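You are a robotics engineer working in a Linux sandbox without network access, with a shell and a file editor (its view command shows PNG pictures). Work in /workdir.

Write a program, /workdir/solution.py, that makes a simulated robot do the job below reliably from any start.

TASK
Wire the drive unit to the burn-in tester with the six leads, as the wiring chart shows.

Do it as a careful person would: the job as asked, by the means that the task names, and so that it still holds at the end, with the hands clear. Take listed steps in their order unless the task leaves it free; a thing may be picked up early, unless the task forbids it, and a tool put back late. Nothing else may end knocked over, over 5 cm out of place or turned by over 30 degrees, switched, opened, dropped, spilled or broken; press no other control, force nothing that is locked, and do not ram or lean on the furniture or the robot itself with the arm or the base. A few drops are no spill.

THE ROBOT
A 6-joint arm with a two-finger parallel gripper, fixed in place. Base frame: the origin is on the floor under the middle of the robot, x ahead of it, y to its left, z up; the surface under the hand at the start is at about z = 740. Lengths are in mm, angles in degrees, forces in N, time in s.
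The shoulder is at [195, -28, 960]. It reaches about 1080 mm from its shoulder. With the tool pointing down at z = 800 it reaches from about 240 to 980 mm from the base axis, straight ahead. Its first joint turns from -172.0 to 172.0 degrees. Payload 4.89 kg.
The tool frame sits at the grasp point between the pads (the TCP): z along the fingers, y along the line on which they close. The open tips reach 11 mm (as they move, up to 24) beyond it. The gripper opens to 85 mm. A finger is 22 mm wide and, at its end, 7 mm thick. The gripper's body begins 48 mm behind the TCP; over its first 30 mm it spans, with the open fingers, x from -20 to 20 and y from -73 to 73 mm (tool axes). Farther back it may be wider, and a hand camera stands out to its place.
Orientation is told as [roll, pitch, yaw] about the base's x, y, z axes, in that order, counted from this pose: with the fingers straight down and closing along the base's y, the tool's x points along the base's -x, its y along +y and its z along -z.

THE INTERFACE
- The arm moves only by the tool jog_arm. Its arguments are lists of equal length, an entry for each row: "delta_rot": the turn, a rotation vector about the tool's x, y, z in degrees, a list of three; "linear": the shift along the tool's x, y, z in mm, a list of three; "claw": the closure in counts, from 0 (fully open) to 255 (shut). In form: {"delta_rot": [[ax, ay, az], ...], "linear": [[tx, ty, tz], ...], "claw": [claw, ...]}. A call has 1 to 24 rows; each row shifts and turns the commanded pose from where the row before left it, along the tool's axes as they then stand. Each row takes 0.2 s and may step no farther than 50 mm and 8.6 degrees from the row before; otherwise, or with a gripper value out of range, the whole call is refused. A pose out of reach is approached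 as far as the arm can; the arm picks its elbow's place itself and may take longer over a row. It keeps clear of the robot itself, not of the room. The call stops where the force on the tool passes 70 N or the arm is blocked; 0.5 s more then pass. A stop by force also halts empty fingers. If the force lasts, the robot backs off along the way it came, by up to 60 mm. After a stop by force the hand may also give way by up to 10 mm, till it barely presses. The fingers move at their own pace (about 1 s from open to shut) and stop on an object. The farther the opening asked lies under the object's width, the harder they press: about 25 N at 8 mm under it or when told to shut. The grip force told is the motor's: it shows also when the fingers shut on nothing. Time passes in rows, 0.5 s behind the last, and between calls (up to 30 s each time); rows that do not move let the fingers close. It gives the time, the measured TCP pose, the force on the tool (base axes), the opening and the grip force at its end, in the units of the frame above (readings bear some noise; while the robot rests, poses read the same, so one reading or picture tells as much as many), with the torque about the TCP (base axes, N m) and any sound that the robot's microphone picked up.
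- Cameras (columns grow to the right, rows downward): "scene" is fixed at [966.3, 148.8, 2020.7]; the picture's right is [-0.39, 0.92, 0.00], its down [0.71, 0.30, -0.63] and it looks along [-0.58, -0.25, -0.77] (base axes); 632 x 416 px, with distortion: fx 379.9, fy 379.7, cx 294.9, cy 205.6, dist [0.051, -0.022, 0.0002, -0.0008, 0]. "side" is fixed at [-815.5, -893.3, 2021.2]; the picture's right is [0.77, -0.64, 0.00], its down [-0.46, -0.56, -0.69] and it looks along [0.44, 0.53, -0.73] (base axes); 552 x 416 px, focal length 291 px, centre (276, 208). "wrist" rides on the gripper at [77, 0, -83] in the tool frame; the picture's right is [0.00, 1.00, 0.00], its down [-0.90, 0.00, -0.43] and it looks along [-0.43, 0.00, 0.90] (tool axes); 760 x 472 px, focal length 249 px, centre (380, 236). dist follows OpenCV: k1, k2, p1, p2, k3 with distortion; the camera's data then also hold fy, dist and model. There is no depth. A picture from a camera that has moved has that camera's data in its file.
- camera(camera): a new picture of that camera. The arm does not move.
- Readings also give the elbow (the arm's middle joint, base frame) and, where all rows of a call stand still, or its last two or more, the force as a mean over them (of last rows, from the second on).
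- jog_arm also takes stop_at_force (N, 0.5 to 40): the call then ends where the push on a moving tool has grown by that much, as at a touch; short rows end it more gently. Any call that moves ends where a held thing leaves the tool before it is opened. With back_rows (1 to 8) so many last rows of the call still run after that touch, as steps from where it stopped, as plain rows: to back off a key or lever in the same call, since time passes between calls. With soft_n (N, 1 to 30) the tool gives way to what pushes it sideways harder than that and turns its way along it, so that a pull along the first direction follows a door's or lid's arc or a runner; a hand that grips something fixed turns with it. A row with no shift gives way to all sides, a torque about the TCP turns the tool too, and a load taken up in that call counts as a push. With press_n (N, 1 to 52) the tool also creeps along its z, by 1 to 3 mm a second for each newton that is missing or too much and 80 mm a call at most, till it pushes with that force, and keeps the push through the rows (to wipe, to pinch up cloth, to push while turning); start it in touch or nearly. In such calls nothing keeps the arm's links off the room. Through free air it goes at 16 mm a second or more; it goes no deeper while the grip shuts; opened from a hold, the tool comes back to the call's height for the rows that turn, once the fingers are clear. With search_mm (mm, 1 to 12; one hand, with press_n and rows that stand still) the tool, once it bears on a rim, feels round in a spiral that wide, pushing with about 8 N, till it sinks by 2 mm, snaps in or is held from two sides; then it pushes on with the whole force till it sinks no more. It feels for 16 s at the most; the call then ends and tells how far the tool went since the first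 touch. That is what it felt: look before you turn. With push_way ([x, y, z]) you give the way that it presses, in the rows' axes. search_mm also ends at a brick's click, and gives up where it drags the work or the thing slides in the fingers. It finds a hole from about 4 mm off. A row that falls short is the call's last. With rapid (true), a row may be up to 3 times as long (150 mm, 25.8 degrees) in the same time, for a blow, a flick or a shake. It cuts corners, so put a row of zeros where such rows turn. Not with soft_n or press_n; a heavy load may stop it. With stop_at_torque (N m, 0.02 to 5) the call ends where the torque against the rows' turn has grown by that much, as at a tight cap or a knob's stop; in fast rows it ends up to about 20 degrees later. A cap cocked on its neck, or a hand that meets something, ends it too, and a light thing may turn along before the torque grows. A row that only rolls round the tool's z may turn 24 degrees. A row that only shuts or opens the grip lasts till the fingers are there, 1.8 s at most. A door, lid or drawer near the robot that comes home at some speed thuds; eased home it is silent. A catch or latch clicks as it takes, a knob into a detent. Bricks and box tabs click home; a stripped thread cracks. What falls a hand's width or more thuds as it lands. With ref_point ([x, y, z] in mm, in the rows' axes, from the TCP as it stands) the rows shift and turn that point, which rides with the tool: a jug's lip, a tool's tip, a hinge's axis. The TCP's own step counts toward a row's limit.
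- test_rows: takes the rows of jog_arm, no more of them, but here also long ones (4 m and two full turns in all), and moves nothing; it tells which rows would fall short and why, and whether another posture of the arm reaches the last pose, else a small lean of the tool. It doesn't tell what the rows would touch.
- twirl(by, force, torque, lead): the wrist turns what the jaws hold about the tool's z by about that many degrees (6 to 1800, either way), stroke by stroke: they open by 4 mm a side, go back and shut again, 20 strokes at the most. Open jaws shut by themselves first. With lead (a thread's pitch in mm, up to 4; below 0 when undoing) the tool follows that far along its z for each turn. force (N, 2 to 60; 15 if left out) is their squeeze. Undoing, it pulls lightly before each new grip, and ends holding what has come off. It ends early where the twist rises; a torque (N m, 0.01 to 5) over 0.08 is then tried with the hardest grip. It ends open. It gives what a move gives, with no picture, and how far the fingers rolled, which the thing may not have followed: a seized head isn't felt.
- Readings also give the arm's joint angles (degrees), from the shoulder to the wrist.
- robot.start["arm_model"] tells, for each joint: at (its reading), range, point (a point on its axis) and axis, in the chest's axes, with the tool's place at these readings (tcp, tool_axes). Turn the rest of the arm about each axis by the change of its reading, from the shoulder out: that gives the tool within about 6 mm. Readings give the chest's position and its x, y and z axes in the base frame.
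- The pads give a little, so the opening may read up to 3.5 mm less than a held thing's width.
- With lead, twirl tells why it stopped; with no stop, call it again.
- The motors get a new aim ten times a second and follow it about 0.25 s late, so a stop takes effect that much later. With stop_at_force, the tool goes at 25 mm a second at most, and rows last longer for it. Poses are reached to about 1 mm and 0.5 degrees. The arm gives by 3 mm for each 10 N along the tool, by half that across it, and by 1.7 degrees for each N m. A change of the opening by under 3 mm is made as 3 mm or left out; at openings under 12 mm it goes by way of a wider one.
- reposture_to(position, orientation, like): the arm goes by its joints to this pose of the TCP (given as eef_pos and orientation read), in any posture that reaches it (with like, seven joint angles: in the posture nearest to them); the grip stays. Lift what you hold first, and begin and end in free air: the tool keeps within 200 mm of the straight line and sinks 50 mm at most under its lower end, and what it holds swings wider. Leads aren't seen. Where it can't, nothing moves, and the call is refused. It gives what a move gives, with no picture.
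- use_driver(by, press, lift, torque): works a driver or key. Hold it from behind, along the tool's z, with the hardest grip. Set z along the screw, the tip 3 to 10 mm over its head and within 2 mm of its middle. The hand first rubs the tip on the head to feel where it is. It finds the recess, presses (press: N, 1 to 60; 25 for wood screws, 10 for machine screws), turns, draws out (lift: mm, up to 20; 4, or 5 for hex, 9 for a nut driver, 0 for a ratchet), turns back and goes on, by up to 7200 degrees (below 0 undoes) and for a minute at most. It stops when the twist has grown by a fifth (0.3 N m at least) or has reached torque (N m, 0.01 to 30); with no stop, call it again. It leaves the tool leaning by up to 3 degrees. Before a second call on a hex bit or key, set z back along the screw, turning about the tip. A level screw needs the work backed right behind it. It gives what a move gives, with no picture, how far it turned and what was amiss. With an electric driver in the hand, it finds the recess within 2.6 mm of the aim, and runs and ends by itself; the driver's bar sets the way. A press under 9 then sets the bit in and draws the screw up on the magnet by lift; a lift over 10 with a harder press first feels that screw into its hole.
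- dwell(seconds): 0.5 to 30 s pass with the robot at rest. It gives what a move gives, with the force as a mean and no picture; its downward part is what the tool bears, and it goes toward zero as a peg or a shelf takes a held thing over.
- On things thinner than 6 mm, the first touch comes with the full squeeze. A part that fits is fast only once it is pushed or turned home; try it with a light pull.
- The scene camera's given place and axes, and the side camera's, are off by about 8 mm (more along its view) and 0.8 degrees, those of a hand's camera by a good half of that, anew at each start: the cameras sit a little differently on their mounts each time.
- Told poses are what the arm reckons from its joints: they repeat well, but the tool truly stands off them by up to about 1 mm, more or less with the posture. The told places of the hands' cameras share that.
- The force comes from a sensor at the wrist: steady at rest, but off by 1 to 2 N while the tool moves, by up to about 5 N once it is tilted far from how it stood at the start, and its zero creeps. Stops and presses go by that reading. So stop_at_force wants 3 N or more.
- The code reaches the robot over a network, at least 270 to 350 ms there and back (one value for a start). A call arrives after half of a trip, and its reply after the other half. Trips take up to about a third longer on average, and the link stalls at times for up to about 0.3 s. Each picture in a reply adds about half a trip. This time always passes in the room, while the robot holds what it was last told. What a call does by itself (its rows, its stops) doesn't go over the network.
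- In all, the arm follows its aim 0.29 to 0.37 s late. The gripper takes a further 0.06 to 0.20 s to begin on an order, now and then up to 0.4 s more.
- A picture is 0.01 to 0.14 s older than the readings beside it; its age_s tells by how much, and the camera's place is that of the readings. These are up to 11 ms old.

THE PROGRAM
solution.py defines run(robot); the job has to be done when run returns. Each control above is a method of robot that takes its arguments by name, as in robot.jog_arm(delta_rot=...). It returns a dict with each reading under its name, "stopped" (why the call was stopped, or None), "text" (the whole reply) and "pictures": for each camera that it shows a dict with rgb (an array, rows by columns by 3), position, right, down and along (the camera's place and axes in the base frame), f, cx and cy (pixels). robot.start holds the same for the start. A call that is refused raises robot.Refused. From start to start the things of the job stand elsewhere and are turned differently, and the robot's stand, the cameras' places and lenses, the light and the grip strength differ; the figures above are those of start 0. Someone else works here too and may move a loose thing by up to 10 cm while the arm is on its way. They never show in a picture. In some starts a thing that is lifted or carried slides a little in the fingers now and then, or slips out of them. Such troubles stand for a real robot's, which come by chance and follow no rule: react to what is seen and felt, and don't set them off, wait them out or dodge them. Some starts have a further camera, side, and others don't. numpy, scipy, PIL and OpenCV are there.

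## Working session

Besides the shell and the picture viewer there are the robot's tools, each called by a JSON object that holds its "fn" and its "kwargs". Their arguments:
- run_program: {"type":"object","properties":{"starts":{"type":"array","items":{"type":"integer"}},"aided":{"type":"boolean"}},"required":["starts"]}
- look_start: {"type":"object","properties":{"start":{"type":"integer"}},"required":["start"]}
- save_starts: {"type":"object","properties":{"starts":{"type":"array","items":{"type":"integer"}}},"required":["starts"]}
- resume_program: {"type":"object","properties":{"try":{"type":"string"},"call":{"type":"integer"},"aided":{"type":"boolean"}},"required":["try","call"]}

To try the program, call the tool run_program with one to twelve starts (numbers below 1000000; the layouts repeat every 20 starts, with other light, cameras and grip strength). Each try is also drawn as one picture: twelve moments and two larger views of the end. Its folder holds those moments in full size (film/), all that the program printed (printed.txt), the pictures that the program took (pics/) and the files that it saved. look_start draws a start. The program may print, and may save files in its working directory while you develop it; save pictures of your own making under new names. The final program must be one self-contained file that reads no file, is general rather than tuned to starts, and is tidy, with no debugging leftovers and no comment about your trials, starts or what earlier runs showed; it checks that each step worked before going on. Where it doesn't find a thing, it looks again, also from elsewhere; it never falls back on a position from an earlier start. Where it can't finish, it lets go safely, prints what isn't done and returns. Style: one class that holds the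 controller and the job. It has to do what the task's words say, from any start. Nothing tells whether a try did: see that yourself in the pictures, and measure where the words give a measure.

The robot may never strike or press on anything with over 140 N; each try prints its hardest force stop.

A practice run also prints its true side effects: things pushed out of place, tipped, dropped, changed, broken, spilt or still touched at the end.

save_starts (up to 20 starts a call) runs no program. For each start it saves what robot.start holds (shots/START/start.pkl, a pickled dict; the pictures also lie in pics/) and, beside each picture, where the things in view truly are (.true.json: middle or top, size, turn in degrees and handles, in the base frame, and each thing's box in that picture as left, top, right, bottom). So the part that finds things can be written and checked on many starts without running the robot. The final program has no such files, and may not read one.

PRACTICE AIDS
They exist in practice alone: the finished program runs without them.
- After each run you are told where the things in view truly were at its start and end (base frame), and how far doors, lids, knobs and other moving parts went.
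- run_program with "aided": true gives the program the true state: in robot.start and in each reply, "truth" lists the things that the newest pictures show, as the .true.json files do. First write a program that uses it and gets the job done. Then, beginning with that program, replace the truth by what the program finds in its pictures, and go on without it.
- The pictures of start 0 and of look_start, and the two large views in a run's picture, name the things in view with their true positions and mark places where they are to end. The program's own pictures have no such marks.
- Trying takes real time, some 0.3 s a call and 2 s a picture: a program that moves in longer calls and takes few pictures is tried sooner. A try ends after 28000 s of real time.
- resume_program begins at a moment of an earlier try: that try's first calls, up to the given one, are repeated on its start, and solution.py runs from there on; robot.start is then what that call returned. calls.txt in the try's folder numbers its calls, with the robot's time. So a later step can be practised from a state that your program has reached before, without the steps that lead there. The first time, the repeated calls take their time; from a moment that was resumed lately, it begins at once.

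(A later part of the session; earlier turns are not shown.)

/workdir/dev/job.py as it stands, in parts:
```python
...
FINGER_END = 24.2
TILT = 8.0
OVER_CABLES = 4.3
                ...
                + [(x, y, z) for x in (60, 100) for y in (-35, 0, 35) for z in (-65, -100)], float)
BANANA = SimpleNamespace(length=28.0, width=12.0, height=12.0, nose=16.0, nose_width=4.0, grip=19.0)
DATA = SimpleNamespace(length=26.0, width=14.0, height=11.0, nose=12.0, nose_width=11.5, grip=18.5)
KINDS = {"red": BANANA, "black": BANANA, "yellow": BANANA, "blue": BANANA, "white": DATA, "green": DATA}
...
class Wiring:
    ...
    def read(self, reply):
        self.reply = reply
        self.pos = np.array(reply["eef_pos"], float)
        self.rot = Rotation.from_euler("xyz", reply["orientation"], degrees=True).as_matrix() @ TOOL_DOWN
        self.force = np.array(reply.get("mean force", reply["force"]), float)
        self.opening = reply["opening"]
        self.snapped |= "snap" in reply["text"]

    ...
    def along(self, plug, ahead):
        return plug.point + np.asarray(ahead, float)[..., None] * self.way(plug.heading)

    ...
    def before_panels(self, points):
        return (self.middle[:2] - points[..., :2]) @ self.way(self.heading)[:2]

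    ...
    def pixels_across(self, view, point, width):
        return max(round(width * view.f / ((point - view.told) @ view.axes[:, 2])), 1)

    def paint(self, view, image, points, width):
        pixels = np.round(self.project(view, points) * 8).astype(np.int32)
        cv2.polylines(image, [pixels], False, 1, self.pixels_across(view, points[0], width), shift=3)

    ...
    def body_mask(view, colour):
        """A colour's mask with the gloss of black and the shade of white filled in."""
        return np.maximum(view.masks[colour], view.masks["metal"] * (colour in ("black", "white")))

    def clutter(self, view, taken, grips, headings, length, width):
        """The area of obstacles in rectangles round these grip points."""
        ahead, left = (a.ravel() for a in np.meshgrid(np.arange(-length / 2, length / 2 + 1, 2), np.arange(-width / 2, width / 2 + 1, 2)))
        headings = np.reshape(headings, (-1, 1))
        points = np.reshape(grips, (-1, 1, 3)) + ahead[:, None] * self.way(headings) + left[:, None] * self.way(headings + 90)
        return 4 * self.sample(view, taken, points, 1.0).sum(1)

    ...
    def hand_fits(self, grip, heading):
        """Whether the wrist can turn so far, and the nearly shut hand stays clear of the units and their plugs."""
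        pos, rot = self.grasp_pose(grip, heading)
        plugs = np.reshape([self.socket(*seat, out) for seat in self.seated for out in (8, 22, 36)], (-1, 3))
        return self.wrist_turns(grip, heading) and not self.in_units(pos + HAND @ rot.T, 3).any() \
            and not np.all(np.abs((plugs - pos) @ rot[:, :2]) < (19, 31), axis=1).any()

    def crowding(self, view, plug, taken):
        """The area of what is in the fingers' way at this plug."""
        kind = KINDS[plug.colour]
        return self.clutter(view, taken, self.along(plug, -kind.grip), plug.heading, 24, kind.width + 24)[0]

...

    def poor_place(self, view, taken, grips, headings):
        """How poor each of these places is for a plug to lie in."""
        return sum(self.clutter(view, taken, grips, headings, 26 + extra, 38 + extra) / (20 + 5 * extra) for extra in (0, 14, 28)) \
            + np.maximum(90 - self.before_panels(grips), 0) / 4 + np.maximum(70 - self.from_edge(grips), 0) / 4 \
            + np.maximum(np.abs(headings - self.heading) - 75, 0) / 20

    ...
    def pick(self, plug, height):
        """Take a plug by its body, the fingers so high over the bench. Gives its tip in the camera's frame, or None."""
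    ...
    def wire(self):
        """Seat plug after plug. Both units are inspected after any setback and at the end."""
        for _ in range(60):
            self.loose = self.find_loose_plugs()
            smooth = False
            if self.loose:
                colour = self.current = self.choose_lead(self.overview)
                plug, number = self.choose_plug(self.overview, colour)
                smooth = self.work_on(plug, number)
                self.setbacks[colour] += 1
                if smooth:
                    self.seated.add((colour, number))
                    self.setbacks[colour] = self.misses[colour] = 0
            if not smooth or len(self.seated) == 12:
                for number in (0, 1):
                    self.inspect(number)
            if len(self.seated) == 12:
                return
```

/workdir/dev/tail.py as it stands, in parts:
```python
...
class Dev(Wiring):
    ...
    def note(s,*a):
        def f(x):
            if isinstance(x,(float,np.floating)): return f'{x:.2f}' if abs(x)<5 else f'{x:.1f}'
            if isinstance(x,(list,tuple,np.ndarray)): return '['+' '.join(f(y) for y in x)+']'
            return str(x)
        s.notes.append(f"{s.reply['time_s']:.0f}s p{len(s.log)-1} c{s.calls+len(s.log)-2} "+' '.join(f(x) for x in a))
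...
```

```bash
cd /workdir/dev && cat ../runs/013_start4/notes.txt; cat brief.py show.py hand2.py util.py
```

```text
23s p7 c15 [0.87 2.06 -3.56 0.19 0.69 -0.43] {'red': (0, 1), 'yellow': (3, 5), 'green': (5, 3), 'blue': (4, 2), 'black': (1, 0), 'white': (2, 4)}
27s p8 c17 blocked 0.00 0.00 True
27s p8 c17 blocked 0.00 0.00 True
31s p9 c19 plug [green [533.5 -541.3 745.5] -45.0 0.81] 1 [[green [532.9 -541.6 745.5] -45.0 0.88]]
31s p9 c19 blocked 0.00 1.68 True
34s p10 c21 pre 0.84 3.00 -0.79 0.00
38s p10 c23 down [0.16 0.16 0.51] [-0.30 0.00 0.60]
39s p11 c25 grip 14.1 [-0.20 0.08 0.86] 4.30
43s p12 c27 stage 14.1 [-0.30 -0.30 0.20] False
46s p13 c29 front 14.1 [-0.60 0.00 0.10] [-0.33 -0.99 -0.04]
51s p13 c31 push 11.6 True 14.1 [-1.40 0.60 -0.20]
62s p15 c37 plug [green [566.1 -509.1 745.5] -18.0 0.81] 0 [[green [565.6 -508.9 745.5] -18.0 0.89]]
62s p15 c37 blocked 0.00 0.00 True
66s p16 c39 pre 0.81 4.50 -0.93 0.00
70s p16 c41 down [-0.21 -0.11 -0.60] [-0.30 -0.10 0.50]
72s p17 c43 grip 14.1 [-0.25 -0.22 0.26] 4.90
77s p19 c47 stage 14.1 [0.00 -0.10 0.20] False
79s p20 c49 front 14.1 [-0.30 -0.10 0.40] [-0.24 -1.12 0.33]
84s p20 c51 push 0.50 False 14.1 [-1.20 1.10 0.40]
101s p20 c52 search 3.82 False 14.1 [4.02 -1.38 6.8]
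105s p20 c53 rock 7.1 False 14.1 [-11.4 16.6 11.1]
109s p20 c54 rock 13.5 True 14.1 [-4.43 12.9 12.3]
115s p21 c58 blocked 0.00 30.0 True
115s p21 c58 blocked 0.00 91.3 True
119s p22 c60 plug [red [444.3 -503.4 746.0] -55.0 0.83] 0 [[red [444.5 -503.3 746.0] -54.0 0.90]]
119s p22 c60 blocked 0.00 31.9 True
122s p23 c62 pre 0.86 2.00 0.20 0.00
126s p23 c64 down [0.04 -0.32 0.51] [-0.50 -0.10 0.60]
128s p24 c66 grip 11.2 [-0.88 -0.08 1.14] 4.30
132s p25 c68 stage 9.6 [-0.80 0.00 0.30] True
132s p25 c68 lay down red [689.3 -294.6 765.5] 2.17 0.00
144s p26 c74 seat red 0 -5.0 0.00 0.00
144s p26 c74 seat yellow 0 -5.0 0.00 0.00
144s p26 c74 seat green 0 0.50 15.4 6.5
144s p26 c74 seat blue 0 -5.0 0.00 0.00
144s p26 c74 seat black 0 -5.0 0.00 0.00
144s p26 c74 seat white 0 -5.0 0.00 0.00
146s p27 c76 blocked 0.00 0.00 True
146s p27 c76 blocked 0.00 58.6 True
150s p28 c78 plug [red [396.3 -529.8 746.0] -106.0 0.80] 1 [[red [397.0 -530.0 746.0] -105.0 0.88]]
150s p28 c78 blocked 0.00 68.2 True
154s p29 c80 pre 0.84 4.50 -0.02 0.00
158s p29 c82 down [-0.28 0.20 0.20] [-1.10 0.00 0.50]
159s p30 c84 grip 11.2 [-1.27 -0.17 0.36] 4.90
165s p32 c88 stage 11.2 [-0.50 0.30 0.00] False
167s p33 c90 front 11.2 [-0.10 -0.30 0.20] [-0.45 0.06 0.15]
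172s p33 c92 push 1.37 False 11.2 [-2.60 2.30 0.70]
183s p33 c93 search 25.9 False 11.2 [18.5 -18.1 0.75]
185s p33 c94 rock 25.9 False 11.2 [-14.9 15.1 5.1]
187s p33 c95 rock 26.0 False 11.2 [-15.3 16.1 9.8]
190s p33 c96 rock 26.1 False 11.2 [-16.1 12.8 1.47]
192s p33 c97 rock 26.0 False 11.2 [-15.7 13.1 1.51]
195s p33 c99 wiggle [True True] -5.2
201s p34 c104 seat red 1 2.25 7.1 0.57
201s p34 c104 seat yellow 1 -5.0 0.00 0.00
201s p34 c104 seat green 1 0.00 14.8 6.3
201s p34 c104 seat blue 1 -5.0 0.00 0.00
201s p34 c104 seat black 1 -5.0 0.00 0.00
201s p34 c104 seat white 1 -5.0 0.13 0.00
204s p35 c106 blocked 0.62 55.3 True
204s p35 c106 blocked 0.25 24.0 True
208s p36 c108 plug [blue [373.9 -653.3 746.0] -40.0 0.73] 0 [[blue [376.0 -654.6 746.0] -39.0 0.88]]
208s p36 c108 blocked 0.00 34.5 True
211s p37 c110 pre 0.85 2.50 -1.62 0.00
215s p37 c112 down [0.42 0.75 0.10] [-0.40 -0.10 0.20]
217s p38 c114 grip 10.4 [-0.72 -0.43 1.13] 5.5
223s p39 c118 seat red 0 -5.0 0.00 0.00
223s p39 c118 seat yellow 0 -5.0 0.00 0.00
223s p39 c118 seat green 0 0.25 15.6 6.7
223s p39 c118 seat blue 0 -5.0 0.00 0.00
223s p39 c118 seat black 0 -5.0 0.00 0.00
223s p39 c118 seat white 0 -5.0 0.00 0.00
226s p40 c120 blocked 0.00 62.0 True
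226s p40 c120 blocked 0.17 22.2 True
230s p41 c122 plug [blue [373.3 -653.1 746.0] -43.0 0.74] 0 [[blue [375.7 -654.5 746.0] -41.0 0.88]]
230s p41 c122 blocked 0.00 29.5 True
234s p42 c124 pre 0.80 3.49 -0.77 1.00
238s p42 c126 down [0.01 -0.22 -0.16] [-0.70 0.00 0.30]
240s p43 c128 grip 12.5 [-0.88 0.04 0.23] 0.70
246s p45 c132 stage 12.5 [-1.40 0.10 -0.10] True
248s p46 c134 front 12.5 [-0.50 0.10 0.00] [-0.15 -0.32 0.02]
253s p46 c136 push 1.45 False 12.5 [-2.80 1.50 0.50]
268s p46 c137 search 26.6 False 12.5 [19.6 -17.9 0.03]
270s p46 c138 rock 26.5 False 12.5 [-12.6 11.8 4.11]
272s p46 c139 rock 26.4 False 12.5 [-16.0 15.2 9.8]
275s p46 c140 rock 26.5 False 12.5 [-16.3 14.8 1.97]
277s p46 c141 rock 26.5 False 12.5 [-16.5 13.5 1.16]
280s p46 c143 wiggle [True False] -5.4
281s p46 c144 lay down blue [511.0 -472.7 765.5] 2.44 0.00
292s p47 c150 seat red 0 -5.0 0.00 0.00
292s p47 c150 seat yellow 0 -5.0 0.00 0.00
292s p47 c150 seat green 0 0.50 15.4 6.5
292s p47 c150 seat blue 0 -5.0 0.00 0.00
292s p47 c150 seat black 0 -5.0 0.00 0.00
292s p47 c150 seat white 0 -5.0 0.00 0.00
295s p48 c152 blocked 0.00 0.00 True
295s p48 c152 blocked 0.61 104.2 True
299s p49 c154 plug [black [629.3 -382.4 746.0] -73.0 0.71] 1 [[black [628.7 -382.1 746.0] -74.0 0.66]]
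299s p49 c154 blocked 0.00 82.9 True
302s p50 c156 pre 0.61 3.00 -0.84 0.00
307s p50 c158 down [0.01 0.53 0.60] [-0.50 0.10 1.00]
309s p51 c160 grip 11.5 [-0.39 0.04 0.94] 4.80
315s p53 c164 stage 11.5 [-0.40 0.40 -0.60] False
317s p54 c166 front 11.5 [-0.30 -0.40 0.70] [-0.50 -0.55 -0.34]
322s p54 c168 push 1.06 False 11.5 [-1.30 1.30 -0.60]
340s p54 c169 search 1.06 False 11.5 [5.2 3.70 0.74]
340s p54 c169 lay down black [426.1 -557.5 765.5] 1.83 0.00
350s p55 c175 seat red 1 1.75 7.1 0.65
350s p55 c175 seat yellow 1 -5.0 0.00 0.00
350s p55 c175 seat green 1 0.25 14.4 6.2
350s p55 c175 seat blue 1 -5.0 0.00 0.00
350s p55 c175 seat black 1 -5.0 0.00 0.00
350s p55 c175 seat white 1 -5.0 0.20 0.00
353s p56 c177 blocked 67.7 67.5 True
353s p56 c177 blocked 0.00 0.00 True
357s p57 c179 plug [black [436.1 -581.9 746.0] -77.0 0.76] 1 [[black [435.7 -581.6 746.0] -77.0 0.79]]
357s p57 c179 blocked 0.00 0.00 True
361s p58 c181 pre 0.70 1.00 -0.76 0.00
364s p58 c183 down [-0.56 -0.33 -0.10] [-0.20 -0.10 -0.10]
366s p59 c185 grip 11.2 [-0.04 -0.28 0.51] 4.30
368s p59 c186 STOP stopped in row 3: the held thing left the tool; the commanded pose is now the measured one [-10.2 26.6 -6.6] [-0.30 -0.80 0.30]
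368s p60 c187 stage 0.00 [-0.30 -0.80 0.30] False
374s p61 c191 seat red 1 1.75 7.1 0.62
374s p61 c191 seat yellow 1 -5.0 0.00 0.00
374s p61 c191 seat green 1 0.00 14.7 6.3
374s p61 c191 seat blue 1 -5.0 0.00 0.00
374s p61 c191 seat black 1 17.8 0.03 0.04
374s p61 c191 seat white 1 -5.0 0.20 0.00
378s p62 c193 blocked 0.00 0.00 True
378s p62 c193 blocked 0.00 0.00 True
384s p63 c195 plug [white [299.3 -768.1 745.5] -37.0 0.82] 0 [[white [301.0 -764.5 745.5] -33.0 0.90]]
384s p63 c195 blocked 0.00 0.00 True
388s p64 c197 pre 0.87 2.50 -0.79 -1.00
392s p64 c199 down [0.03 0.46 0.21] [-0.50 -0.80 0.40]
394s p65 c201 grip 14.1 [-0.45 -0.55 0.71] 5.5
400s p66 c203 stage 14.1 [-0.10 0.00 0.50] False
403s p67 c205 front 14.1 [-0.30 -0.60 0.90] [-0.61 -0.78 -0.35]
409s p67 c207 push 12.6 True 14.1 [-2.20 1.30 -0.10]
418s p69 c213 plug [white [323.2 -676.2 745.5] -115.0 0.83] 1 [[white [325.3 -674.7 745.5] -114.0 0.90]]
418s p69 c213 blocked 161.2 224.8 True
421s p70 c215 draw [white [325.3 -674.7 745.5] -114.0 0.90] [8.6 [391.0 -547.0 745.5] -115.5 [412.3 -525.7 745.5] -128.1 [343.0 -637.6 745.5]]
430s p70 c218 down [0.40 -0.28 -0.20] [-0.70 -0.90 1.30]
432s p70 c219 pinch 2.40
436s p70 c220 drawn [-0.04 -0.20 4.60] 2.40
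444s p72 c225 seat red 1 1.75 7.1 0.65
444s p72 c225 seat yellow 1 -5.0 0.00 0.00
444s p72 c225 seat green 1 0.25 14.5 6.3
444s p72 c225 seat blue 1 -5.0 0.00 0.00
444s p72 c225 seat black 1 -5.0 0.00 0.00
444s p72 c225 seat white 1 -5.0 0.17 0.00
446s p73 c227 seat red 0 -5.0 0.00 0.00
446s p73 c227 seat yellow 0 -5.0 0.00 0.00
446s p73 c227 seat green 0 0.75 15.3 6.5
446s p73 c227 seat blue 0 -5.0 0.00 0.00
446s p73 c227 seat black 0 -5.0 0.00 0.00
446s p73 c227 seat white 0 0.75 15.4 6.9
450s p74 c229 seat red 1 0.50 7.6 0.74
450s p74 c229 seat yellow 1 -5.0 0.00 0.00
450s p74 c229 seat green 1 0.25 14.8 6.2
450s p74 c229 seat blue 1 -5.0 0.00 0.00
450s p74 c229 seat black 1 -5.0 0.00 0.00
450s p74 c229 seat white 1 -5.0 0.05 0.00
import sys,re
for r in sys.argv[1:]:
    print('==',r)
    line=''
    for l in open(f'/workdir/runs/{r}/notes.txt').read().split('\n')[1:]:
        t=l.split()
        if len(t)<4: continue
        k=t[3]; rest=' '.join(t[4:]); n=re.findall(r'-?\d+\.?\d*|True|False',rest)
        if k=='plug':
            print(line); m=re.match(r'\[(\w+) \[.*?\] (\S+) (\S+)\] (\d) (.*)',rest)
            near=re.findall(r'\] (\S+) (\S+)\]',m[5])
            line=f"{t[0]} {t[1]} {t[2]} {m[1]}{m[4]} h{float(m[2])+45:.0f} s{m[3]}/{'/'.join(x[1].rstrip(']') for x in near)}"
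        elif k=='order': pass
        elif k=='seat':
            if float(t[7])>9 and float(t[6])>=2.25: line+=f' [{t[4]}{t[5]} gap {t[6]}]'
        elif k=='blocked':
            if line and line.split()[1]==t[1]: line+=(f' bl{float(n[0]):.0f}/{float(n[1]):.0f}' if float(n[0])+float(n[1]) else '')+('' if n[2]=='True' else ' NOFIT')
        elif k=='rock': line+=f' rock{float(n[0]):.1f}'+('+' if n[1]=='True' else '-')
        elif k=='pre': line+=f' pre({n[0]},{float(n[1]):.0f},{float(n[2]):.1f})' if float(n[0])<.6 or abs(float(n[1])-3)>2.5 or abs(float(n[2]))>2.5 else ''
        elif k=='down': line+=f' dn{float(n[2]):.1f}' if abs(float(n[2]))>.8 else ''
        elif k=='grip': line+=f' g{n[0]}'+('H' if float(n[4]) else '')
        elif k=='stage': line+=f' st{n[0]}'+('N' if n[4]=='True' else '')+(f'F{max(abs(float(x)) for x in n[1:4]):.0f}' if max(abs(float(x)) for x in n[1:4])>3 else '')
        elif k=='front': pass
        elif k=='push': line+=f' push{float(n[0]):.1f}'+('+' if n[1]=='True' else '-')
        elif k=='draw': line+=' DRAW '+(rest.split('] ',2)[2].split()[0].strip('[') )
        elif k=='drawn': line+=' drawn'+('' if sum(abs(float(x)) for x in n[:3])<8 else ' SHORT')+f' {n[3]}'
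        else: line+=f' {k.upper()} {rest[:70]}'
    print(line)
# show.py run cols scale idx...: upright wrist pictures (lower clear part)
from util import *
r=sys.argv[1]; w,D=load(r); cols=int(sys.argv[2]); sc=float(sys.argv[3])
ims=[]
for i in map(int,sys.argv[4:]):
    v=w.make_view(D['log'][i]['pic'])
    hw=int(min(380,930/cols/sc))
    im=u8(v.rgb[40:340,380-hw:380+hw][::-1,::-1],1.1)
    im=cv2.resize(im,None,fx=sc,fy=sc,interpolation=cv2.INTER_CUBIC)
    cv2.putText(im,f"p{i}",(3,14),0,.5,(255,255,0),1); ims.append(im)
save('t1.png',grid(ims,cols))
# hand2.py run:idx,idx ...
from util import *
ims=[]
for a in sys.argv[1:]:
    r,ii=a.split(':'); w,D=load(r)
    for i in map(int,ii.split(',')):
        v=w.make_view(D['log'][i]['pic'])
        im=u8(v.rgb[235:350,345:415][::-1,::-1],1.15)
        im=cv2.resize(im,None,fx=2.2,fy=2.2,interpolation=cv2.INTER_CUBIC)
        im[::22,:6]=(255,255,0)
        cv2.putText(im,f"{r[9:]} p{i}",(3,14),0,.5,(255,255,0),1); ims.append(im)
save('t1.png',grid(ims,12))
import sys,pickle,glob,json,importlib.util,numpy as np,cv2,time
from types import SimpleNamespace as NS
np.set_printoptions(precision=2,suppress=True,linewidth=200)
spec=importlib.util.spec_from_file_location('job','/workdir/dev/job.py');J=importlib.util.module_from_spec(spec);spec.loader.exec_module(J)
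ST=pickle.load(open('/workdir/shots/0/start.pkl','rb'))
def load(run):
    D=pickle.load(open(f'/workdir/runs/{run}/log.pkl','rb'))
    w=J.Wiring(NS(start=ST)); w.eye=D['eye']; w.units=D['units']
    if w.units: w.heading=(w.units[0][2]+w.units[1][2])/2
    return w,D
def truth(s):
    T={}
    for f in glob.glob(f'/workdir/shots/{s%20}/pics/*.true.json'):
        for t in json.load(open(f))['things']: T[(t['name'],tuple(t['centre']))]=t
    return [(k[0].split()[0],np.array(t['centre']),t['yaw']+90) for k,t in T.items() if 'plug' in k[0]]
def u8(x,g=1): return np.clip(x*255*g,0,255).astype('u1')
def save(fn,im): cv2.imwrite('/workdir/pics/'+fn,(u8(im) if im.dtype!=np.uint8 else im)[...,::-1] if im.ndim==3 else u8(im))
def grid(ims,cols):
    ims=list(ims)
    while len(ims)%cols: ims.append(np.zeros_like(ims[0]))
    return np.vstack([np.hstack(ims[i:i+cols]) for i in range(0,len(ims),cols)])
RUNS=[f'007_start{s}' for s in (0,1,2,4,6,7,8,10,11,15,17)]
```

```bash
cd /workdir/dev && python3 hand2.py 013_start4:11,13,24,25,30,32,33,38,43,45,46,51,53,54,59,60,65,67
```

```text
(no output)
```

View /workdir/pics/t1.png

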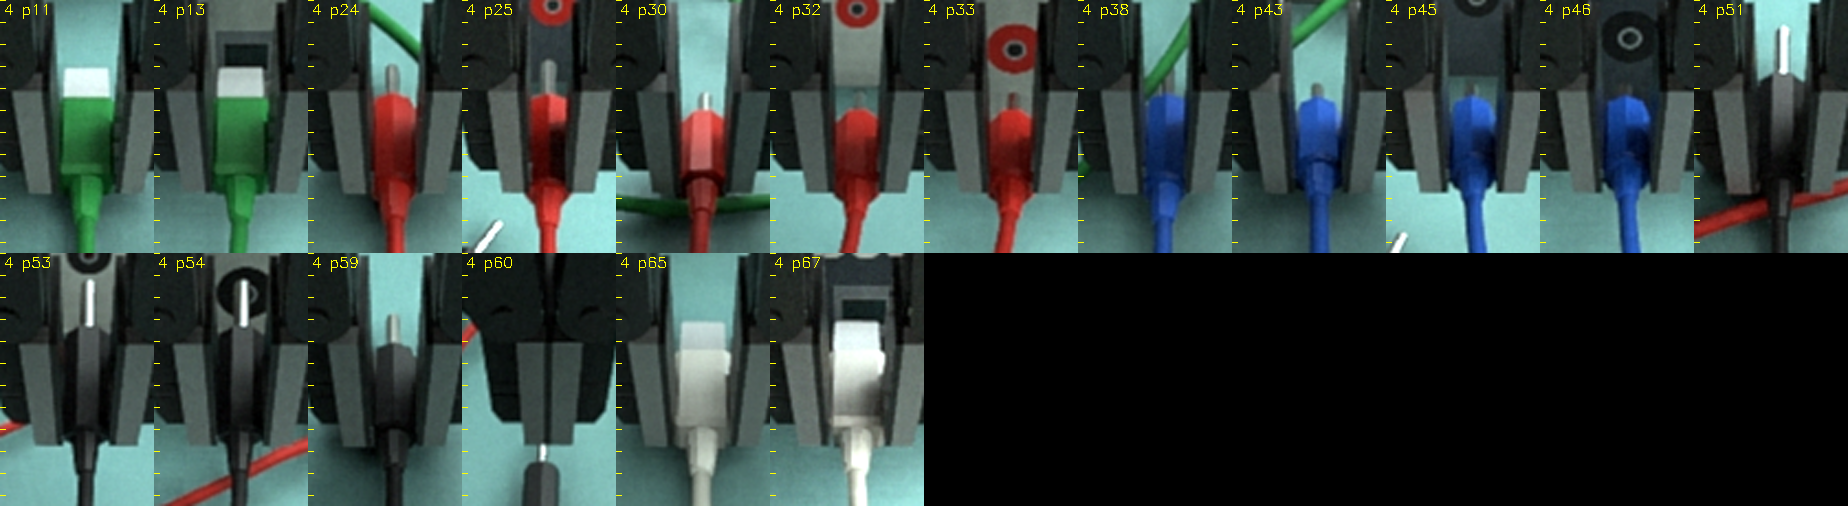

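```bash
cd /workdir/dev && diff job_012.py job.py | head -330
```

```text
19a20
> OVER_CABLES = 4.3
45a47,50
>         self.current = None
>         arm = robot.start["arm_model"]
>         self.pivot = np.array(arm["point"][0]) * [1, 1, 0]
>         self.arm_offset = (np.array(arm["point"][6]) - self.pivot) @ arm["axis"][1]
110,111c115
<         axis = np.array(self.robot.start["arm_model"]["point"][0]) * [1, 1, 0]
<         offset = self.pos - axis
---
>         offset = self.pos - self.pivot
114c118,124
<         return self.move(*[(axis + turn @ offset, self.rot) for turn in turns])
---
>         return self.move(*[(self.pivot + turn @ offset, self.rot) for turn in turns])
> 
>     def wrist_turns(self, points, headings):
>         """Whether the wrist can turn to these headings with the tool over these points."""
>         offset = points - self.pivot
>         first_joint = self.bearing(offset) - np.degrees(self.arm_offset / np.linalg.norm(offset[..., :2], axis=-1))
>         return (np.abs(headings - first_joint) < 164) & (np.abs(headings - self.heading) < 165)
529a540,546
>     def pixels_across(self, view, point, width):
>         return max(round(width * view.f / ((point - view.told) @ view.axes[:, 2])), 1)
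> 
>     def paint(self, view, image, points, width):
>         pixels = np.round(self.project(view, points) * 8).astype(np.int32)
>         cv2.polylines(image, [pixels], False, 1, self.pixels_across(view, points[0], width), shift=3)
> 
533,535c550,551
<         scale = view.f / ((plug.point - view.told) @ view.axes[:, 2])
<         for points, width in ((self.along(plug, [kind.nose - 4, -kind.length]), kind.width + 5), (chain, 11)):
<             cv2.polylines(own, [np.round(self.project(view, points) * 8).astype(np.int32)], False, 1, round(width * scale), shift=3)
---
>         self.paint(view, own, self.along(plug, [kind.nose - 4, -kind.length]), kind.width + 5)
>         self.paint(view, own, chain, 11)
540a557,561
>     @staticmethod
>     def body_mask(view, colour):
>         """A colour's mask with the gloss of black and the shade of white filled in."""
>         return np.maximum(view.masks[colour], view.masks["metal"] * (colour in ("black", "white")))
> 
554c575
<         """Whether the wrist can turn so far and the nearly shut hand stays clear of the units."""
---
>         """Whether the wrist can turn so far, and the nearly shut hand stays clear of the units and their plugs."""
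556c577,579
<         return abs(heading - self.heading) < 125 and not self.in_units(pos + HAND @ rot.T, 3).any()
---
>         plugs = np.reshape([self.socket(*seat, out) for seat in self.seated for out in (8, 22, 36)], (-1, 3))
>         return self.wrist_turns(grip, heading) and not self.in_units(pos + HAND @ rot.T, 3).any() \
>             and not np.all(np.abs((plugs - pos) @ rot[:, :2]) < (19, 31), axis=1).any()
562a586,601
>     def can_take(self, view, plug, taken):
>         """Whether nothing lies over this plug, and nothing beside it is too tall for the fingers to pass over."""
>         kind = KINDS[plug.colour]
>         grip = self.along(plug, -kind.grip)
>         size = self.pixels_across(view, grip, 10)
>         tall = cv2.morphologyEx(taken, cv2.MORPH_OPEN, cv2.getStructuringElement(cv2.MORPH_ELLIPSE, (size, size)))
>         for other in itertools.chain(*self.loose.values()):
>             if other.score and np.linalg.norm(self.along(other, -14) - self.along(plug, -14)) > 8:
>                 self.paint(view, tall, self.along(other, [KINDS[other.colour].nose - 2, -KINDS[other.colour].length]), 5)
>         covered = (self.body_mask(view, plug.colour) < 0.3).astype(np.float32)
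>         area = self.crowding(view, plug, tall) + self.clutter(view, covered, self.along(plug, -15), plug.heading, 20, 6)[0]
>         if self.seated and self.before_panels(grip) < 120:
>             area += self.clutter(view, taken, grip, plug.heading, 24, kind.width + 6)[0] / 2
>         self.note("blocked", area, self.crowding(view, plug, taken), self.hand_fits(grip, plug.heading))
>         return area < 14 + 4 * self.setbacks[plug.colour] and self.hand_fits(grip, plug.heading)
> 
567c606
<             + np.maximum(np.abs(headings - self.heading) - 60, 0) / 15
---
>             + np.maximum(np.abs(headings - self.heading) - 75, 0) / 20
578d616
<         mask = np.maximum(view.masks[colour], view.masks["metal"] * (colour in ("black", "white")))
581c619
<         widths = 0.5 * self.sample(view, mask, points).sum(0)
---
>         widths = 0.5 * self.sample(view, self.body_mask(view, colour), points).sum(0)
591c629
<         return rear - kind.length - 0.75
---
>         return rear - kind.length
608,613c646,651
<     def touch_down(self, pos, rot):
<         """Lower the fingers to the bench. False if they land on something else."""
<         self.move((pos + 11 * UP, rot), step=11)
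<         self.move((pos - 4 * UP, None), step=1.5, stop_at_force=3.5)
<         self.note("down", self.pos - pos, self.force)
<         return self.pos[2] - pos[2] < 1.6
---
>     def lower(self, pos, rot, height):
>         """Lower the fingers to this height over the bench. False if they land on something else."""
>         self.move((pos + 12 * UP, rot), step=11)
>         self.move((pos + (height or -4) * UP, None), step=1.5, stop_at_force=3.5)
>         self.note("down", self.pos - pos - height * UP, self.force)
>         return self.pos[2] - pos[2] < height + 1.6
615,616c653,654
<     def pick(self, plug):
<         """Take a plug by its body. Gives where its tip then is in the camera's frame, or None."""
---
>     def pick(self, plug, height):
>         """Take a plug by its body, the fingers so high over the bench. Gives its tip in the camera's frame, or None."""
623c661
<         seen = self.fit_plug(view, plug, 7, range(-6, 7), 0.5)
---
>         seen = self.fit_plug(view, plug, 12, range(-6, 7), 0.5)
627c665
<         if seen.score < 0.6 * plug.score or abs(left) > 4 or not -1.5 < ahead < 6.8:
---
>         if seen.score < 0.55 * plug.score or abs(left) > 4.5 or not -4 < ahead < 11.5:
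629c667
<         if not self.touch_down(np.r_[self.pos[:2], pos[2]] + left * view.axes[:, 0], rot):
---
>         if not self.lower(np.r_[self.pos[:2], pos[2]] + left * view.axes[:, 0], rot, height):
632,634c670,672
<         view = self.look_at_leads()
<         self.note("grip", self.opening, self.force)
<         if plug.colour in ("white", "green") and abs(self.opening - kind.height) < 1:
---
>         view = self.look()
>         self.note("grip", self.opening, self.force, height)
>         if kind is DATA and abs(self.opening - kind.height) < 1:
674a713,730
>     def insert(self, colour, number, touch):
>         """Push the held plug in, feeling for the hole and rocking it where it sticks. True if the socket holds it."""
>         inward = self.way(self.units[number][2])
>         press = dict(press_n=22, push_way=(self.rot.T @ inward).tolist())
>         self.snapped = False
>         self.move((touch - 7 * inward, None), step=3)
>         self.move((self.pos + (KINDS[colour].nose + 20) * inward, None), step=2, stop_at_force=20)
>         self.note("push", (self.pos - touch) @ inward, self.snapped, self.opening, self.force)
>         if self.holds(colour) and not self.snapped and (self.pos - touch) @ inward < 4:
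>             self.move(rest=4, search_mm=8, **press)
>             self.note("search", (self.pos - touch) @ inward, self.snapped, self.opening, self.pos - touch)
>         for height in (0, -3, 3, 0):
>             if self.snapped or not self.holds(colour) or (self.pos - touch) @ inward < 2.5:
>                 break
>             self.move((np.r_[self.pos[:2], touch[2] + height], None), step=0.6, rest=2, **press)
>             self.note("rock", (self.pos - touch) @ inward, self.snapped, self.opening, self.force)
>         return self.snapped or (self.holds(colour) and (self.pos - touch) @ inward > 6 and self.in_socket(number))
> 
679c735
<         tip = self.pick(plug)
---
>         tip = self.pick(plug, OVER_CABLES if self.crowding(view, plug, taken) > 8 else 0.0)
694,702c750,751
<             self.snapped = False
<             self.move((touch - 7 * inward, None), step=3)
<             self.move((self.pos + (kind.nose + 20) * inward, None), step=2, stop_at_force=20)
<             self.note("push", (self.pos - touch) @ inward, self.snapped, self.opening, self.force)
<             if self.holds(colour) and not self.snapped and not ((self.pos - touch) @ inward > 4 and self.in_socket(number)):
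<                 self.move(rest=4, press_n=20, search_mm=7, push_way=(self.rot.T @ inward).tolist())
<                 self.note("search", (self.pos - touch) @ inward, self.snapped, self.opening, self.pos - touch)
<             if self.snapped or (self.holds(colour) and (self.pos - touch) @ inward > 2 and self.in_socket(number)):
<                 return self.snapped and abs((self.pos - touch) @ inward - kind.nose) < 2
---
>             if self.insert(colour, number, touch):
>                 return self.snapped and (self.pos - touch) @ inward > kind.nose - 3
731c780
<             turned = 0 if abs(heading - self.heading) < 110 else -np.sign(heading - self.heading) * 180
---
>             turned = 0 if abs(heading - self.heading) < 100 else -np.sign(heading - self.heading) * 180
735c784
<             effort = index / 12 + self.clutter(view, taken, pinch, heading, 26, 32)[0] / 4 + self.clutter(view, snags, pinch, heading, 44, 48)[0] / 60 \
---
>             effort = index / 12 + max(index - 22, 0) / 6 + self.clutter(view, taken, pinch, heading, 26, 32)[0] / 4 + self.clutter(view, snags, pinch, heading, 44, 48)[0] / 60 \
752c801
<                     + 100 * (np.abs(heading + turned + turn - self.heading) > 125)
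---
>                     + 100 * ~self.wrist_turns(rope[0], heading + turned + turn)
768c817
<         if self.move((np.r_[pos[:2], TRAVEL_Z], rot), (pos + 45 * UP, rot)) and self.touch_down(pos, rot):
---
>         if self.move((np.r_[pos[:2], TRAVEL_Z], rot), (pos + 45 * UP, rot)) and self.lower(pos, rot, 0.0):
786c835
<         return np.exp(-(np.linalg.norm((line - self.along(plug, -19))[:, :2], axis=1).min() / 35) ** 2)
---
>         return np.exp(-(np.linalg.norm((line - self.along(plug, -19))[:, :2], axis=1).min() / 30) ** 2)
788,791c837,842
<     def choose(self, view, plugs):
<         """The next plug and its unit. A lead that is begun is finished; else one is begun that will cover few plugs."""
<         patience = min(self.setbacks[colour] // 5 for colour in plugs)
<         plugs = {colour: pair for colour, pair in plugs.items() if self.setbacks[colour] // 5 == patience}
---
>     def choose_lead(self, view):
>         """The lead to work on: one that is begun, or else one that will cover few plugs. A stubborn one waits."""
>         patience = min(self.setbacks[colour] // 5 for colour in self.loose)
>         plugs = {colour: pair for colour, pair in self.loose.items() if self.setbacks[colour] // 5 == patience}
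>         if self.current in plugs:
>             return self.current
794c845
<                 return pair[0], self.open_sockets(colour)[0]
---
>                 return colour
804,809c855,867
<         order = min(itertools.permutations(plugs), key=trouble)
<         colour = order[0]
<         self.note("order", order, trouble(order))
<         facing = sum(self.way(plug.heading) for plug in plugs[colour]) + 0.5 * self.way(self.heading)
<         pair = sorted(plugs[colour], key=lambda plug: np.cross(plug.point, facing)[2])
<         number = max((0, 1), key=lambda n: np.linalg.norm(self.socket(colour, n) - pair[1 - n].point))
---
>         return min(itertools.permutations(plugs), key=trouble)[0]
> 
>     def choose_plug(self, view, colour):
>         """The plug to take and its unit. The plug with the longer way goes first, so that the lead does not cross itself."""
>         pair = self.loose[colour]
>         if len(pair) == 1:
>             return pair[0], self.open_sockets(colour)[0]
>         facing = sum(self.way(plug.heading) for plug in pair) + 0.5 * self.way(self.heading)
>         pair = sorted(pair, key=lambda plug: np.cross(plug.point, facing)[2])
>         first, second = sorted((0, 1), key=lambda n: -np.linalg.norm(self.socket(colour, n) - pair[1 - n].point))
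>         free = [self.can_take(view, plug, self.obstacles(view, plug, self.trace(view, plug, 11))) for plug in pair]
>         outward = (self.socket(colour, second) - pair[first].point) @ (self.socket(colour, second) - self.socket(colour, first))
>         number = second if free[second] and not free[first] and outward > 0 else first
815c873
<         for right, out in ((0, 150), (0, 260), (-220, 170), (220, 170)):
---
>         for right, out in ((0, 160), (0, 260), (-220, 170), (220, 170)):
834,836c892
<         self.note("crowding", self.crowding(view, plug, taken), self.hand_fits(self.along(plug, -KINDS[colour].grip), plug.heading))
<         if near and self.misses[colour] < 2 and self.crowding(view, plug, taken) < 20 + 8 * self.setbacks[colour] \
<                 and self.hand_fits(self.along(plug, -KINDS[colour].grip), plug.heading):
---
>         if near and self.misses[colour] < 2 and self.can_take(view, plug, taken):
849c905,907
<         return {colour: gap for colour, gap in gaps.items() if gap is not None}
---
>         gaps = {colour: gap for colour, gap in gaps.items() if gap is not None}
>         home = np.clip(min(gaps.values(), default=0), 0.25, 1.25)
>         return {colour: gap - home for colour, gap in gaps.items()}
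854c912
<         proud = [colour for colour, gap in gaps.items() if gap >= 1]
---
>         proud = [colour for colour, gap in gaps.items() if gap > 1.2]
860c918
<         self.seated |= {(colour, number) for colour, gap in gaps.items() if gap < 2}
---
>         self.seated |= {(colour, number) for colour, gap in gaps.items() if gap < 2.2}
865c923
<             plugs = self.find_loose_plugs()
---
>             self.loose = self.find_loose_plugs()
867,868c925,927
<             if plugs:
<                 plug, number = self.choose(self.overview, plugs)
---
>             if self.loose:
>                 colour = self.current = self.choose_lead(self.overview)
>                 plug, number = self.choose_plug(self.overview, colour)
870c929
<                 self.setbacks[plug.colour] += 1
---
>                 self.setbacks[colour] += 1
872,873c931,932
<                     self.seated.add((plug.colour, number))
<                     self.setbacks[plug.colour] = self.misses[plug.colour] = 0
---
>                     self.seated.add((colour, number))
>                     self.setbacks[colour] = self.misses[colour] = 0
```

```bash
cd /workdir/dev && ls ../runs; python3 brief.py 012_start105 012_start114 | cut -c1-170
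```

```text
002_start3
003_start3
004_start3
005_start3
006_start3
007_start0
007_start1
007_start10
007_start11
007_start12
007_start15
007_start17
007_start2
007_start4
007_start6
007_start7
007_start8
008_start12
009_start1
009_start12
009_start2
009_start7
010_start0
010_start1
010_start12
010_start8
011_start4
012_start105
012_start109
012_start113
012_start114
013_start4
== 012_start105
Traceback (most recent call last):
  File "/workdir/dev/brief.py", line 21, in <module>
    elif k=='grip': line+=f' g{n[0]}'+('H' if float(n[4]) else '')
                                                    ~^^^
IndexError: list index out of range
```

```bash
cd /workdir/dev && cp job.py job_013.py && python3 - <<'E'
s=open('job.py').read()
s=s.replace("TILT = 8.0","TILT = 3.0").replace("OVER_CABLES = 4.3","OVER_CABLES = 4.0")
s=s.replace("nose_width=4.0, grip=19.0","nose_width=4.0, grip=21.5").replace("nose_width=11.5, grip=18.5","nose_width=11.5, grip=21.0")
open('job.py','w').write(s)
e=s.replace("OVER_CABLES if self.crowding(view, plug, taken) > 8 else 0.0","OVER_CABLES").replace("for _ in range(60):","for _ in range(18):")
open('../solution.py','w').write(e+open('tail.py').read())
E
grep -n "TILT\|\.grip\b" job.py
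```

```text
19:TILT = 3.0
571:        rot = self.attitude(heading, TILT)
572:        return np.r_[grip[:2], floor + 11 * np.sin(np.radians(TILT))] - FINGER_END * rot[:, 2], rot
584:        return self.clutter(view, taken, self.along(plug, -kind.grip), plug.heading, 24, kind.width + 24)[0]
589:        grip = self.along(plug, -kind.grip)
640:        self.grip(max(self.opening + 6, 15))
657:        pos, rot = self.grasp_pose(self.along(plug, -kind.grip), plug.heading)
662:        left = (self.along(seen, -kind.grip) - view.told) @ view.axes[:, 0]
669:        self.grip(0)
681:        rot = self.attitude(self.heading, TILT)
700:            rot = self.attitude(self.heading, TILT, roll)
740:        rot = self.attitude(self.units[number][2], TILT)
759:        pos, rot = self.grasp_pose(self.socket(colour, number, gap + kind.grip), heading, SOCKET_Z - 8)
763:        self.grip(0)
818:            self.grip(0)
```

{"fn": "run_program", "kwargs": {"starts": [116,118]}}

```text
start 116: the program ran to its end; ended at 630 s after 364 calls; force stops 0; side effects: none; picture: runs/014_start116/film.png
truly, at the start (base frame, mm): red test lead middle [250.0, -444.0, 742.0]; red test plug middle [388.0, -464.0, 746.0], turned -107.0 degrees; red test plug middle [375.0, -506.0, 746.0], turned -107.0 degrees; black test lead middle [595.0, -196.0, 742.0]; black test plug middle [713.0, -270.0, 746.0], turned -131.0 degrees; black test plug middle [684.0, -303.0, 746.0], turned -131.0 degrees; white test lead middle [191.0, -589.0, 743.0]; white test plug middle [303.0, -669.0, 745.0], turned -134.0 degrees; white test plug middle [273.0, -701.0, 745.0], turned -135.0 degrees; yellow test lead middle [505.0, -262.0, 742.0]; yellow test plug middle [632.0, -319.0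, 746.0], turned -123.0 degrees; yellow test plug middle [608.0, -356.0, 746.0], turned -123.0 degrees; blue test lead middle [134.0, -490.0, 743.0]; blue test plug middle [276.0, -516.0, 746.0], turned -108.0 degrees; blue test plug middle [255.0, -544.0, 746.0], turned -101.0 degrees; green test lead middle [342.0, -404.0, 742.0]
truly, at the end (base frame, mm): red test lead middle [453.0, -429.0, 762.0]; red test plug middle [643.0, -381.0, 780.0], turned -135.0 degrees; red test plug middle [412.0, -612.0, 780.0], turned -135.0 degrees; black test lead middle [596.0, -196.0, 742.0]; black test plug middle [687.0, -300.0, 746.0], turned -130.0 degrees; white test lead middle [250.0, -542.0, 743.0]; white test plug middle [309.0, -671.0, 745.0], turned -157.0 degrees; white test plug middle [263.0, -676.0, 745.0], turned -166.0 degrees; yellow test lead middle [503.0, -264.0, 742.0]; yellow test plug middle [632.0, -319.0, 746.0], turned -123.0 degrees; yellow test plug middle [605.0, -360.0, 746.0], turned -120.0 degrees; blue test lead middle [344.0, -421.0, 745.0]; blue test plug middle [525.0, -471.0, 746.0], turned -118.0 degrees; blue test plug middle [235.0, -572.0, 750.0], turned 156.0 degrees; green test lead middle [357.0, -491.0, 758.0]; green test plug middle [515.0, -508.0, 780.0], turned -135.0 degrees
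4 seated

start 118: the program ran to its end; ended at 604 s after 337 calls; force stops 0; side effects: none; picture: runs/014_start118/film.png
truly, at the start (base frame, mm): red test lead middle [335.0, -427.0, 744.0]; red test plug middle [377.0, -555.0, 746.0], turned -168.0 degrees; red test plug middle [347.0, -570.0, 746.0], turned -170.0 degrees; black test lead middle [543.0, -308.0, 742.0]; black test plug middle [659.0, -385.0, 746.0], turned -133.0 degrees; white test lead middle [112.0, -737.0, 742.0]; white test plug middle [237.0, -797.0, 745.0], turned -125.0 degrees; white test plug middle [212.0, -833.0, 745.0], turned -125.0 degrees; yellow test lead middle [452.0, -328.0, 742.0]; yellow test plug middle [557.0, -420.0, 746.0], turned -140.0 degrees; yellow test plug middle [524.0, -448.0, 746.0], turned -140.0 degrees; blue test lead middle [275.0, -559.0, 742.0]; blue test plug middle [340.0, -683.0, 746.0], turned -161.0 degrees; blue test plug middle [298.0, -697.0, 746.0], turned -161.0 degrees; green test lead middle [387.0, -435.0, 742.0]; green test plug middle [486.0, -536.0, 745.0], turned -145.0 degrees
truly, at the end (base frame, mm): red test lead middle [179.0, -494.0, 742.0]; black test lead middle [536.0, -288.0, 742.0]; black test plug middle [659.0, -385.0, 746.0], turned -132.0 degrees; black test plug middle [595.0, -389.0, 746.0], turned -123.0 degrees; white test lead middle [112.0, -737.0, 742.0]; white test plug middle [237.0, -797.0, 745.0], turned -125.0 degrees; white test plug middle [212.0, -833.0, 745.0], turned -125.0 degrees; yellow test lead middle [452.0, -328.0, 742.0]; yellow test plug middle [557.0, -420.0, 746.0], turned -140.0 degrees; yellow test plug middle [524.0, -448.0, 746.0], turned -140.0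 degrees; blue test lead middle [367.0, -526.0, 755.0]; blue test plug middle [541.0, -554.0, 780.0], turned -135.0 degrees; blue test plug middle [310.0, -703.0, 746.0], turned -175.0 degrees; green test lead middle [352.0, -568.0, 759.0]; green test plug middle [515.0, -578.0, 780.0], turned -135.0 degrees; green test plug middle [360.0, -733.0, 780.0], turned -135.0 degrees
3 seated
```

```bash
cd /workdir/dev && python3 brief.py 014_start116 014_start118 | cut -c1-220
```

```text
== 014_start116

30s p9 c19 black1 h6 s0.71/0.64 g11.0H STOP stopped in row 4: the held thing left the tool; the commanded pose is  st0.00 [white1 gap 13.8]
61s p16 c37 black1 h6 s0.69/0.61 g11.8H STOP stopped in row 3: the held thing left the tool; the commanded pose is  st0.00 [white1 gap 13.8]
91s p23 c55 black1 h7 s0.74/0.63 g11.8H STOP stopped in row 3: the held thing left the tool; the commanded pose is  st0.00 [white1 gap 13.8]
122s p30 c73 black1 h8 s0.72/0.64 g11.8H STOP stopped in row 3: the held thing left the tool; the commanded pose is  st0.00 [white1 gap 13.8]
152s p37 c91 black1 h7 s0.68/0.64 g11.8H STOP stopped in row 3: the held thing left the tool; the commanded pose is  st0.00 [white1 gap 13.8]
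181s p44 c109 green1 h17 s0.80/0.89 g14.1H st14.1 push12.5+
213s p50 c127 green0 h39 s0.81/0.89 g14.1H st14.1 push12.0+
243s p56 c145 red0 h27 s0.84/0.91 bl0/100 g11.8H STOP stopped in row 3: the held thing left the tool; the commanded pose is  st0.00 [white1 gap 13.8]
270s p63 c163 red0 h28 s0.83/0.91 bl0/70 g11.0H STOP stopped in row 3: the held thing left the tool; the commanded pose is  st0.00 [white1 gap 13.8]
300s p70 c181 red0 h29 s0.84/0.91 bl0/75 g12.5H STOP stopped in row 13: the held thing left the tool; the commanded pose is st0.00 [white1 gap 13.8]
331s p77 c199 red0 h71 s0.84/0.91 bl0/31 pre(0.85,6,0.2) g12.2H st12.2N push1.0- SEARCH 18.5 True 11.0 [12.4 -13.7 -5.0]
376s p83 c218 red1 h-55 s0.83/0.91 bl2/24 NOFIT DRAW 2.83 PINCH 3.00 drawn 3.00 [white1 gap 13.8]
417s p89 c237 red1 h-55 s0.83/0.91 g11.0H STOP stopped in row 3: the held thing left the tool; the commanded pose is  st0.00 [white1 gap 13.8]
447s p96 c255 red1 h-57 s0.83/0.90 g12.2H st12.2 push16.2+
478s p102 c273 blue0 h27 s0.83/0.89 g11.0H STOP stopped in row 3: the held thing left the tool; the commanded pose is  st0.00 [white1 gap 13.8]
507s p109 c291 blue0 h27 s0.83/0.90 g11.8H STOP stopped in row 3: the held thing left the tool; the commanded pose is  st0.00 [white1 gap 13.8]
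535s p116 c309 blue0 h26 s0.83/0.90 g12.5H st12.2 push5.3- [blue0 gap 14.2] HOME blue 0 14.0 -0.34 False 0.00 [blue0 gap 14.0] [white1 gap 13.8]
584s p125 c338 blue1 h-34 s0.79/0.80 bl0/65 g0.40H [blue0 gap 13.5] HOME blue 0 13.2 0.05 False 0.00 [blue0 gap 13.2] [white1 gap 13.8] HOME white 1 13.5 0.75 False 0.00 [white1 gap 13.8]
== 014_start118

30s p9 c19 black1 h4 s0.70/0.63 g9.4H
56s p15 c35 black1 h6 s0.69/0.64 pre(0.77,0,1.1) g10.1H
81s p21 c51 black1 h10 s0.71/0.67 DRAW 1.27 PINCH 2.80 drawn 2.80
114s p27 c69 black1 h18 s0.76/0.70 g9.4H
142s p33 c85 black1 h18 s0.76/0.72 DRAW 0.97 PINCH 2.80 drawn 2.80
174s p39 c103 red0 h-35 s0.82/0.91 g10.1H
200s p45 c119 red0 h-35 s0.83/0.90 g9.1H
228s p51 c135 red0 h-35 s0.83/0.91 DRAW 1.96 PINCH 2.80 drawn 2.80
263s p57 c153 red0 h-53 s0.84/0.91 g9.4H
290s p63 c169 red0 h-38 s0.85/0.91 DRAW 8.2 PINCH 2.40 drawn 2.40
337s p69 c189 blue0 h-17 s0.81/0.89 pre(0.86,2,2.9) g10.1H
363s p75 c205 blue0 h-11 s0.81/0.89 g11.9H st11.9 push14.4- [blue0 gap 7.0] HOME blue 0 5.8 12.6 True 11.2
417s p84 c235 blue1 h-45 s0.81/0.89 g9.1H
446s p90 c251 blue1 h-44 s0.81/0.88 DRAW 1.12 PINCH 2.80 drawn 2.80
483s p96 c269 blue1 h-49 s0.81/0.88 g10.1H
511s p102 c285 green1 h-10 s0.80/0.89 g14.0H st14.0 push12.0+
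541s p108 c303 green0 h25 s0.79/0.89 NOFIT DRAW 1.72 PINCH 2.80 drawn 2.80
578s p114 c322 green0 h29 s0.81/0.89 g14.0H st14.0 push8.5- rock12.6+
```

```bash
cd /workdir/dev && cp job_013.py job.py && python3 - <<'E'
s=open('job.py').read()
a=s.index("    def can_take(self"); b=s.index("    def poor_place(")
s=s[:a]+'''    def tall_things(self, view, plug, taken):
        """Those obstacles round this plug that are more than a cable lying on the bench."""
        size = self.pixels_across(view, plug.point, 10)
        tall = cv2.morphologyEx(taken, cv2.MORPH_OPEN, cv2.getStructuringElement(cv2.MORPH_ELLIPSE, (size, size)))
        for other in itertools.chain(*self.loose.values()):
            if other.score and np.linalg.norm(self.along(other, -14) - self.along(plug, -14)) > 8:
                self.paint(view, tall, self.along(other, [KINDS[other.colour].nose - 2, -KINDS[other.colour].length]), 5)
        return tall

    def can_take(self, view, plug, taken):
        """Whether the fingers can get at this plug. They can hold a flat plug from above the cables beside it."""
        grip = self.along(plug, -KINDS[plug.colour].grip)
        if KINDS[plug.colour] is DATA and self.before_panels(grip) > 110:
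            taken = self.tall_things(view, plug, taken)
        covered = (self.body_mask(view, plug.colour) < 0.3).astype(np.float32)
        area = self.crowding(view, plug, taken) + self.clutter(view, covered, self.along(plug, -15), plug.heading, 20, 6)[0]
        self.note("blocked", area, self.crowding(view, plug, taken), self.hand_fits(grip, plug.heading))
        return area < 20 + 6 * self.setbacks[plug.colour] and self.hand_fits(grip, plug.heading)

'''+s[b:]
s=s.replace("tip = self.pick(plug, OVER_CABLES if self.crowding(view, plug, taken) > 8 else 0.0)","tip = self.pick(plug, OVER_CABLES if kind is DATA and self.crowding(view, plug, taken) > 8 else 0.0)")
s=s.replace("        self.current = None\n","        self.current = None\n        self.loose = {}\n")
open('job.py','w').write(s)
E
cat job.py tail.py > ../solution.py; cp job.py job_015.py
```

```text
(no output)
```

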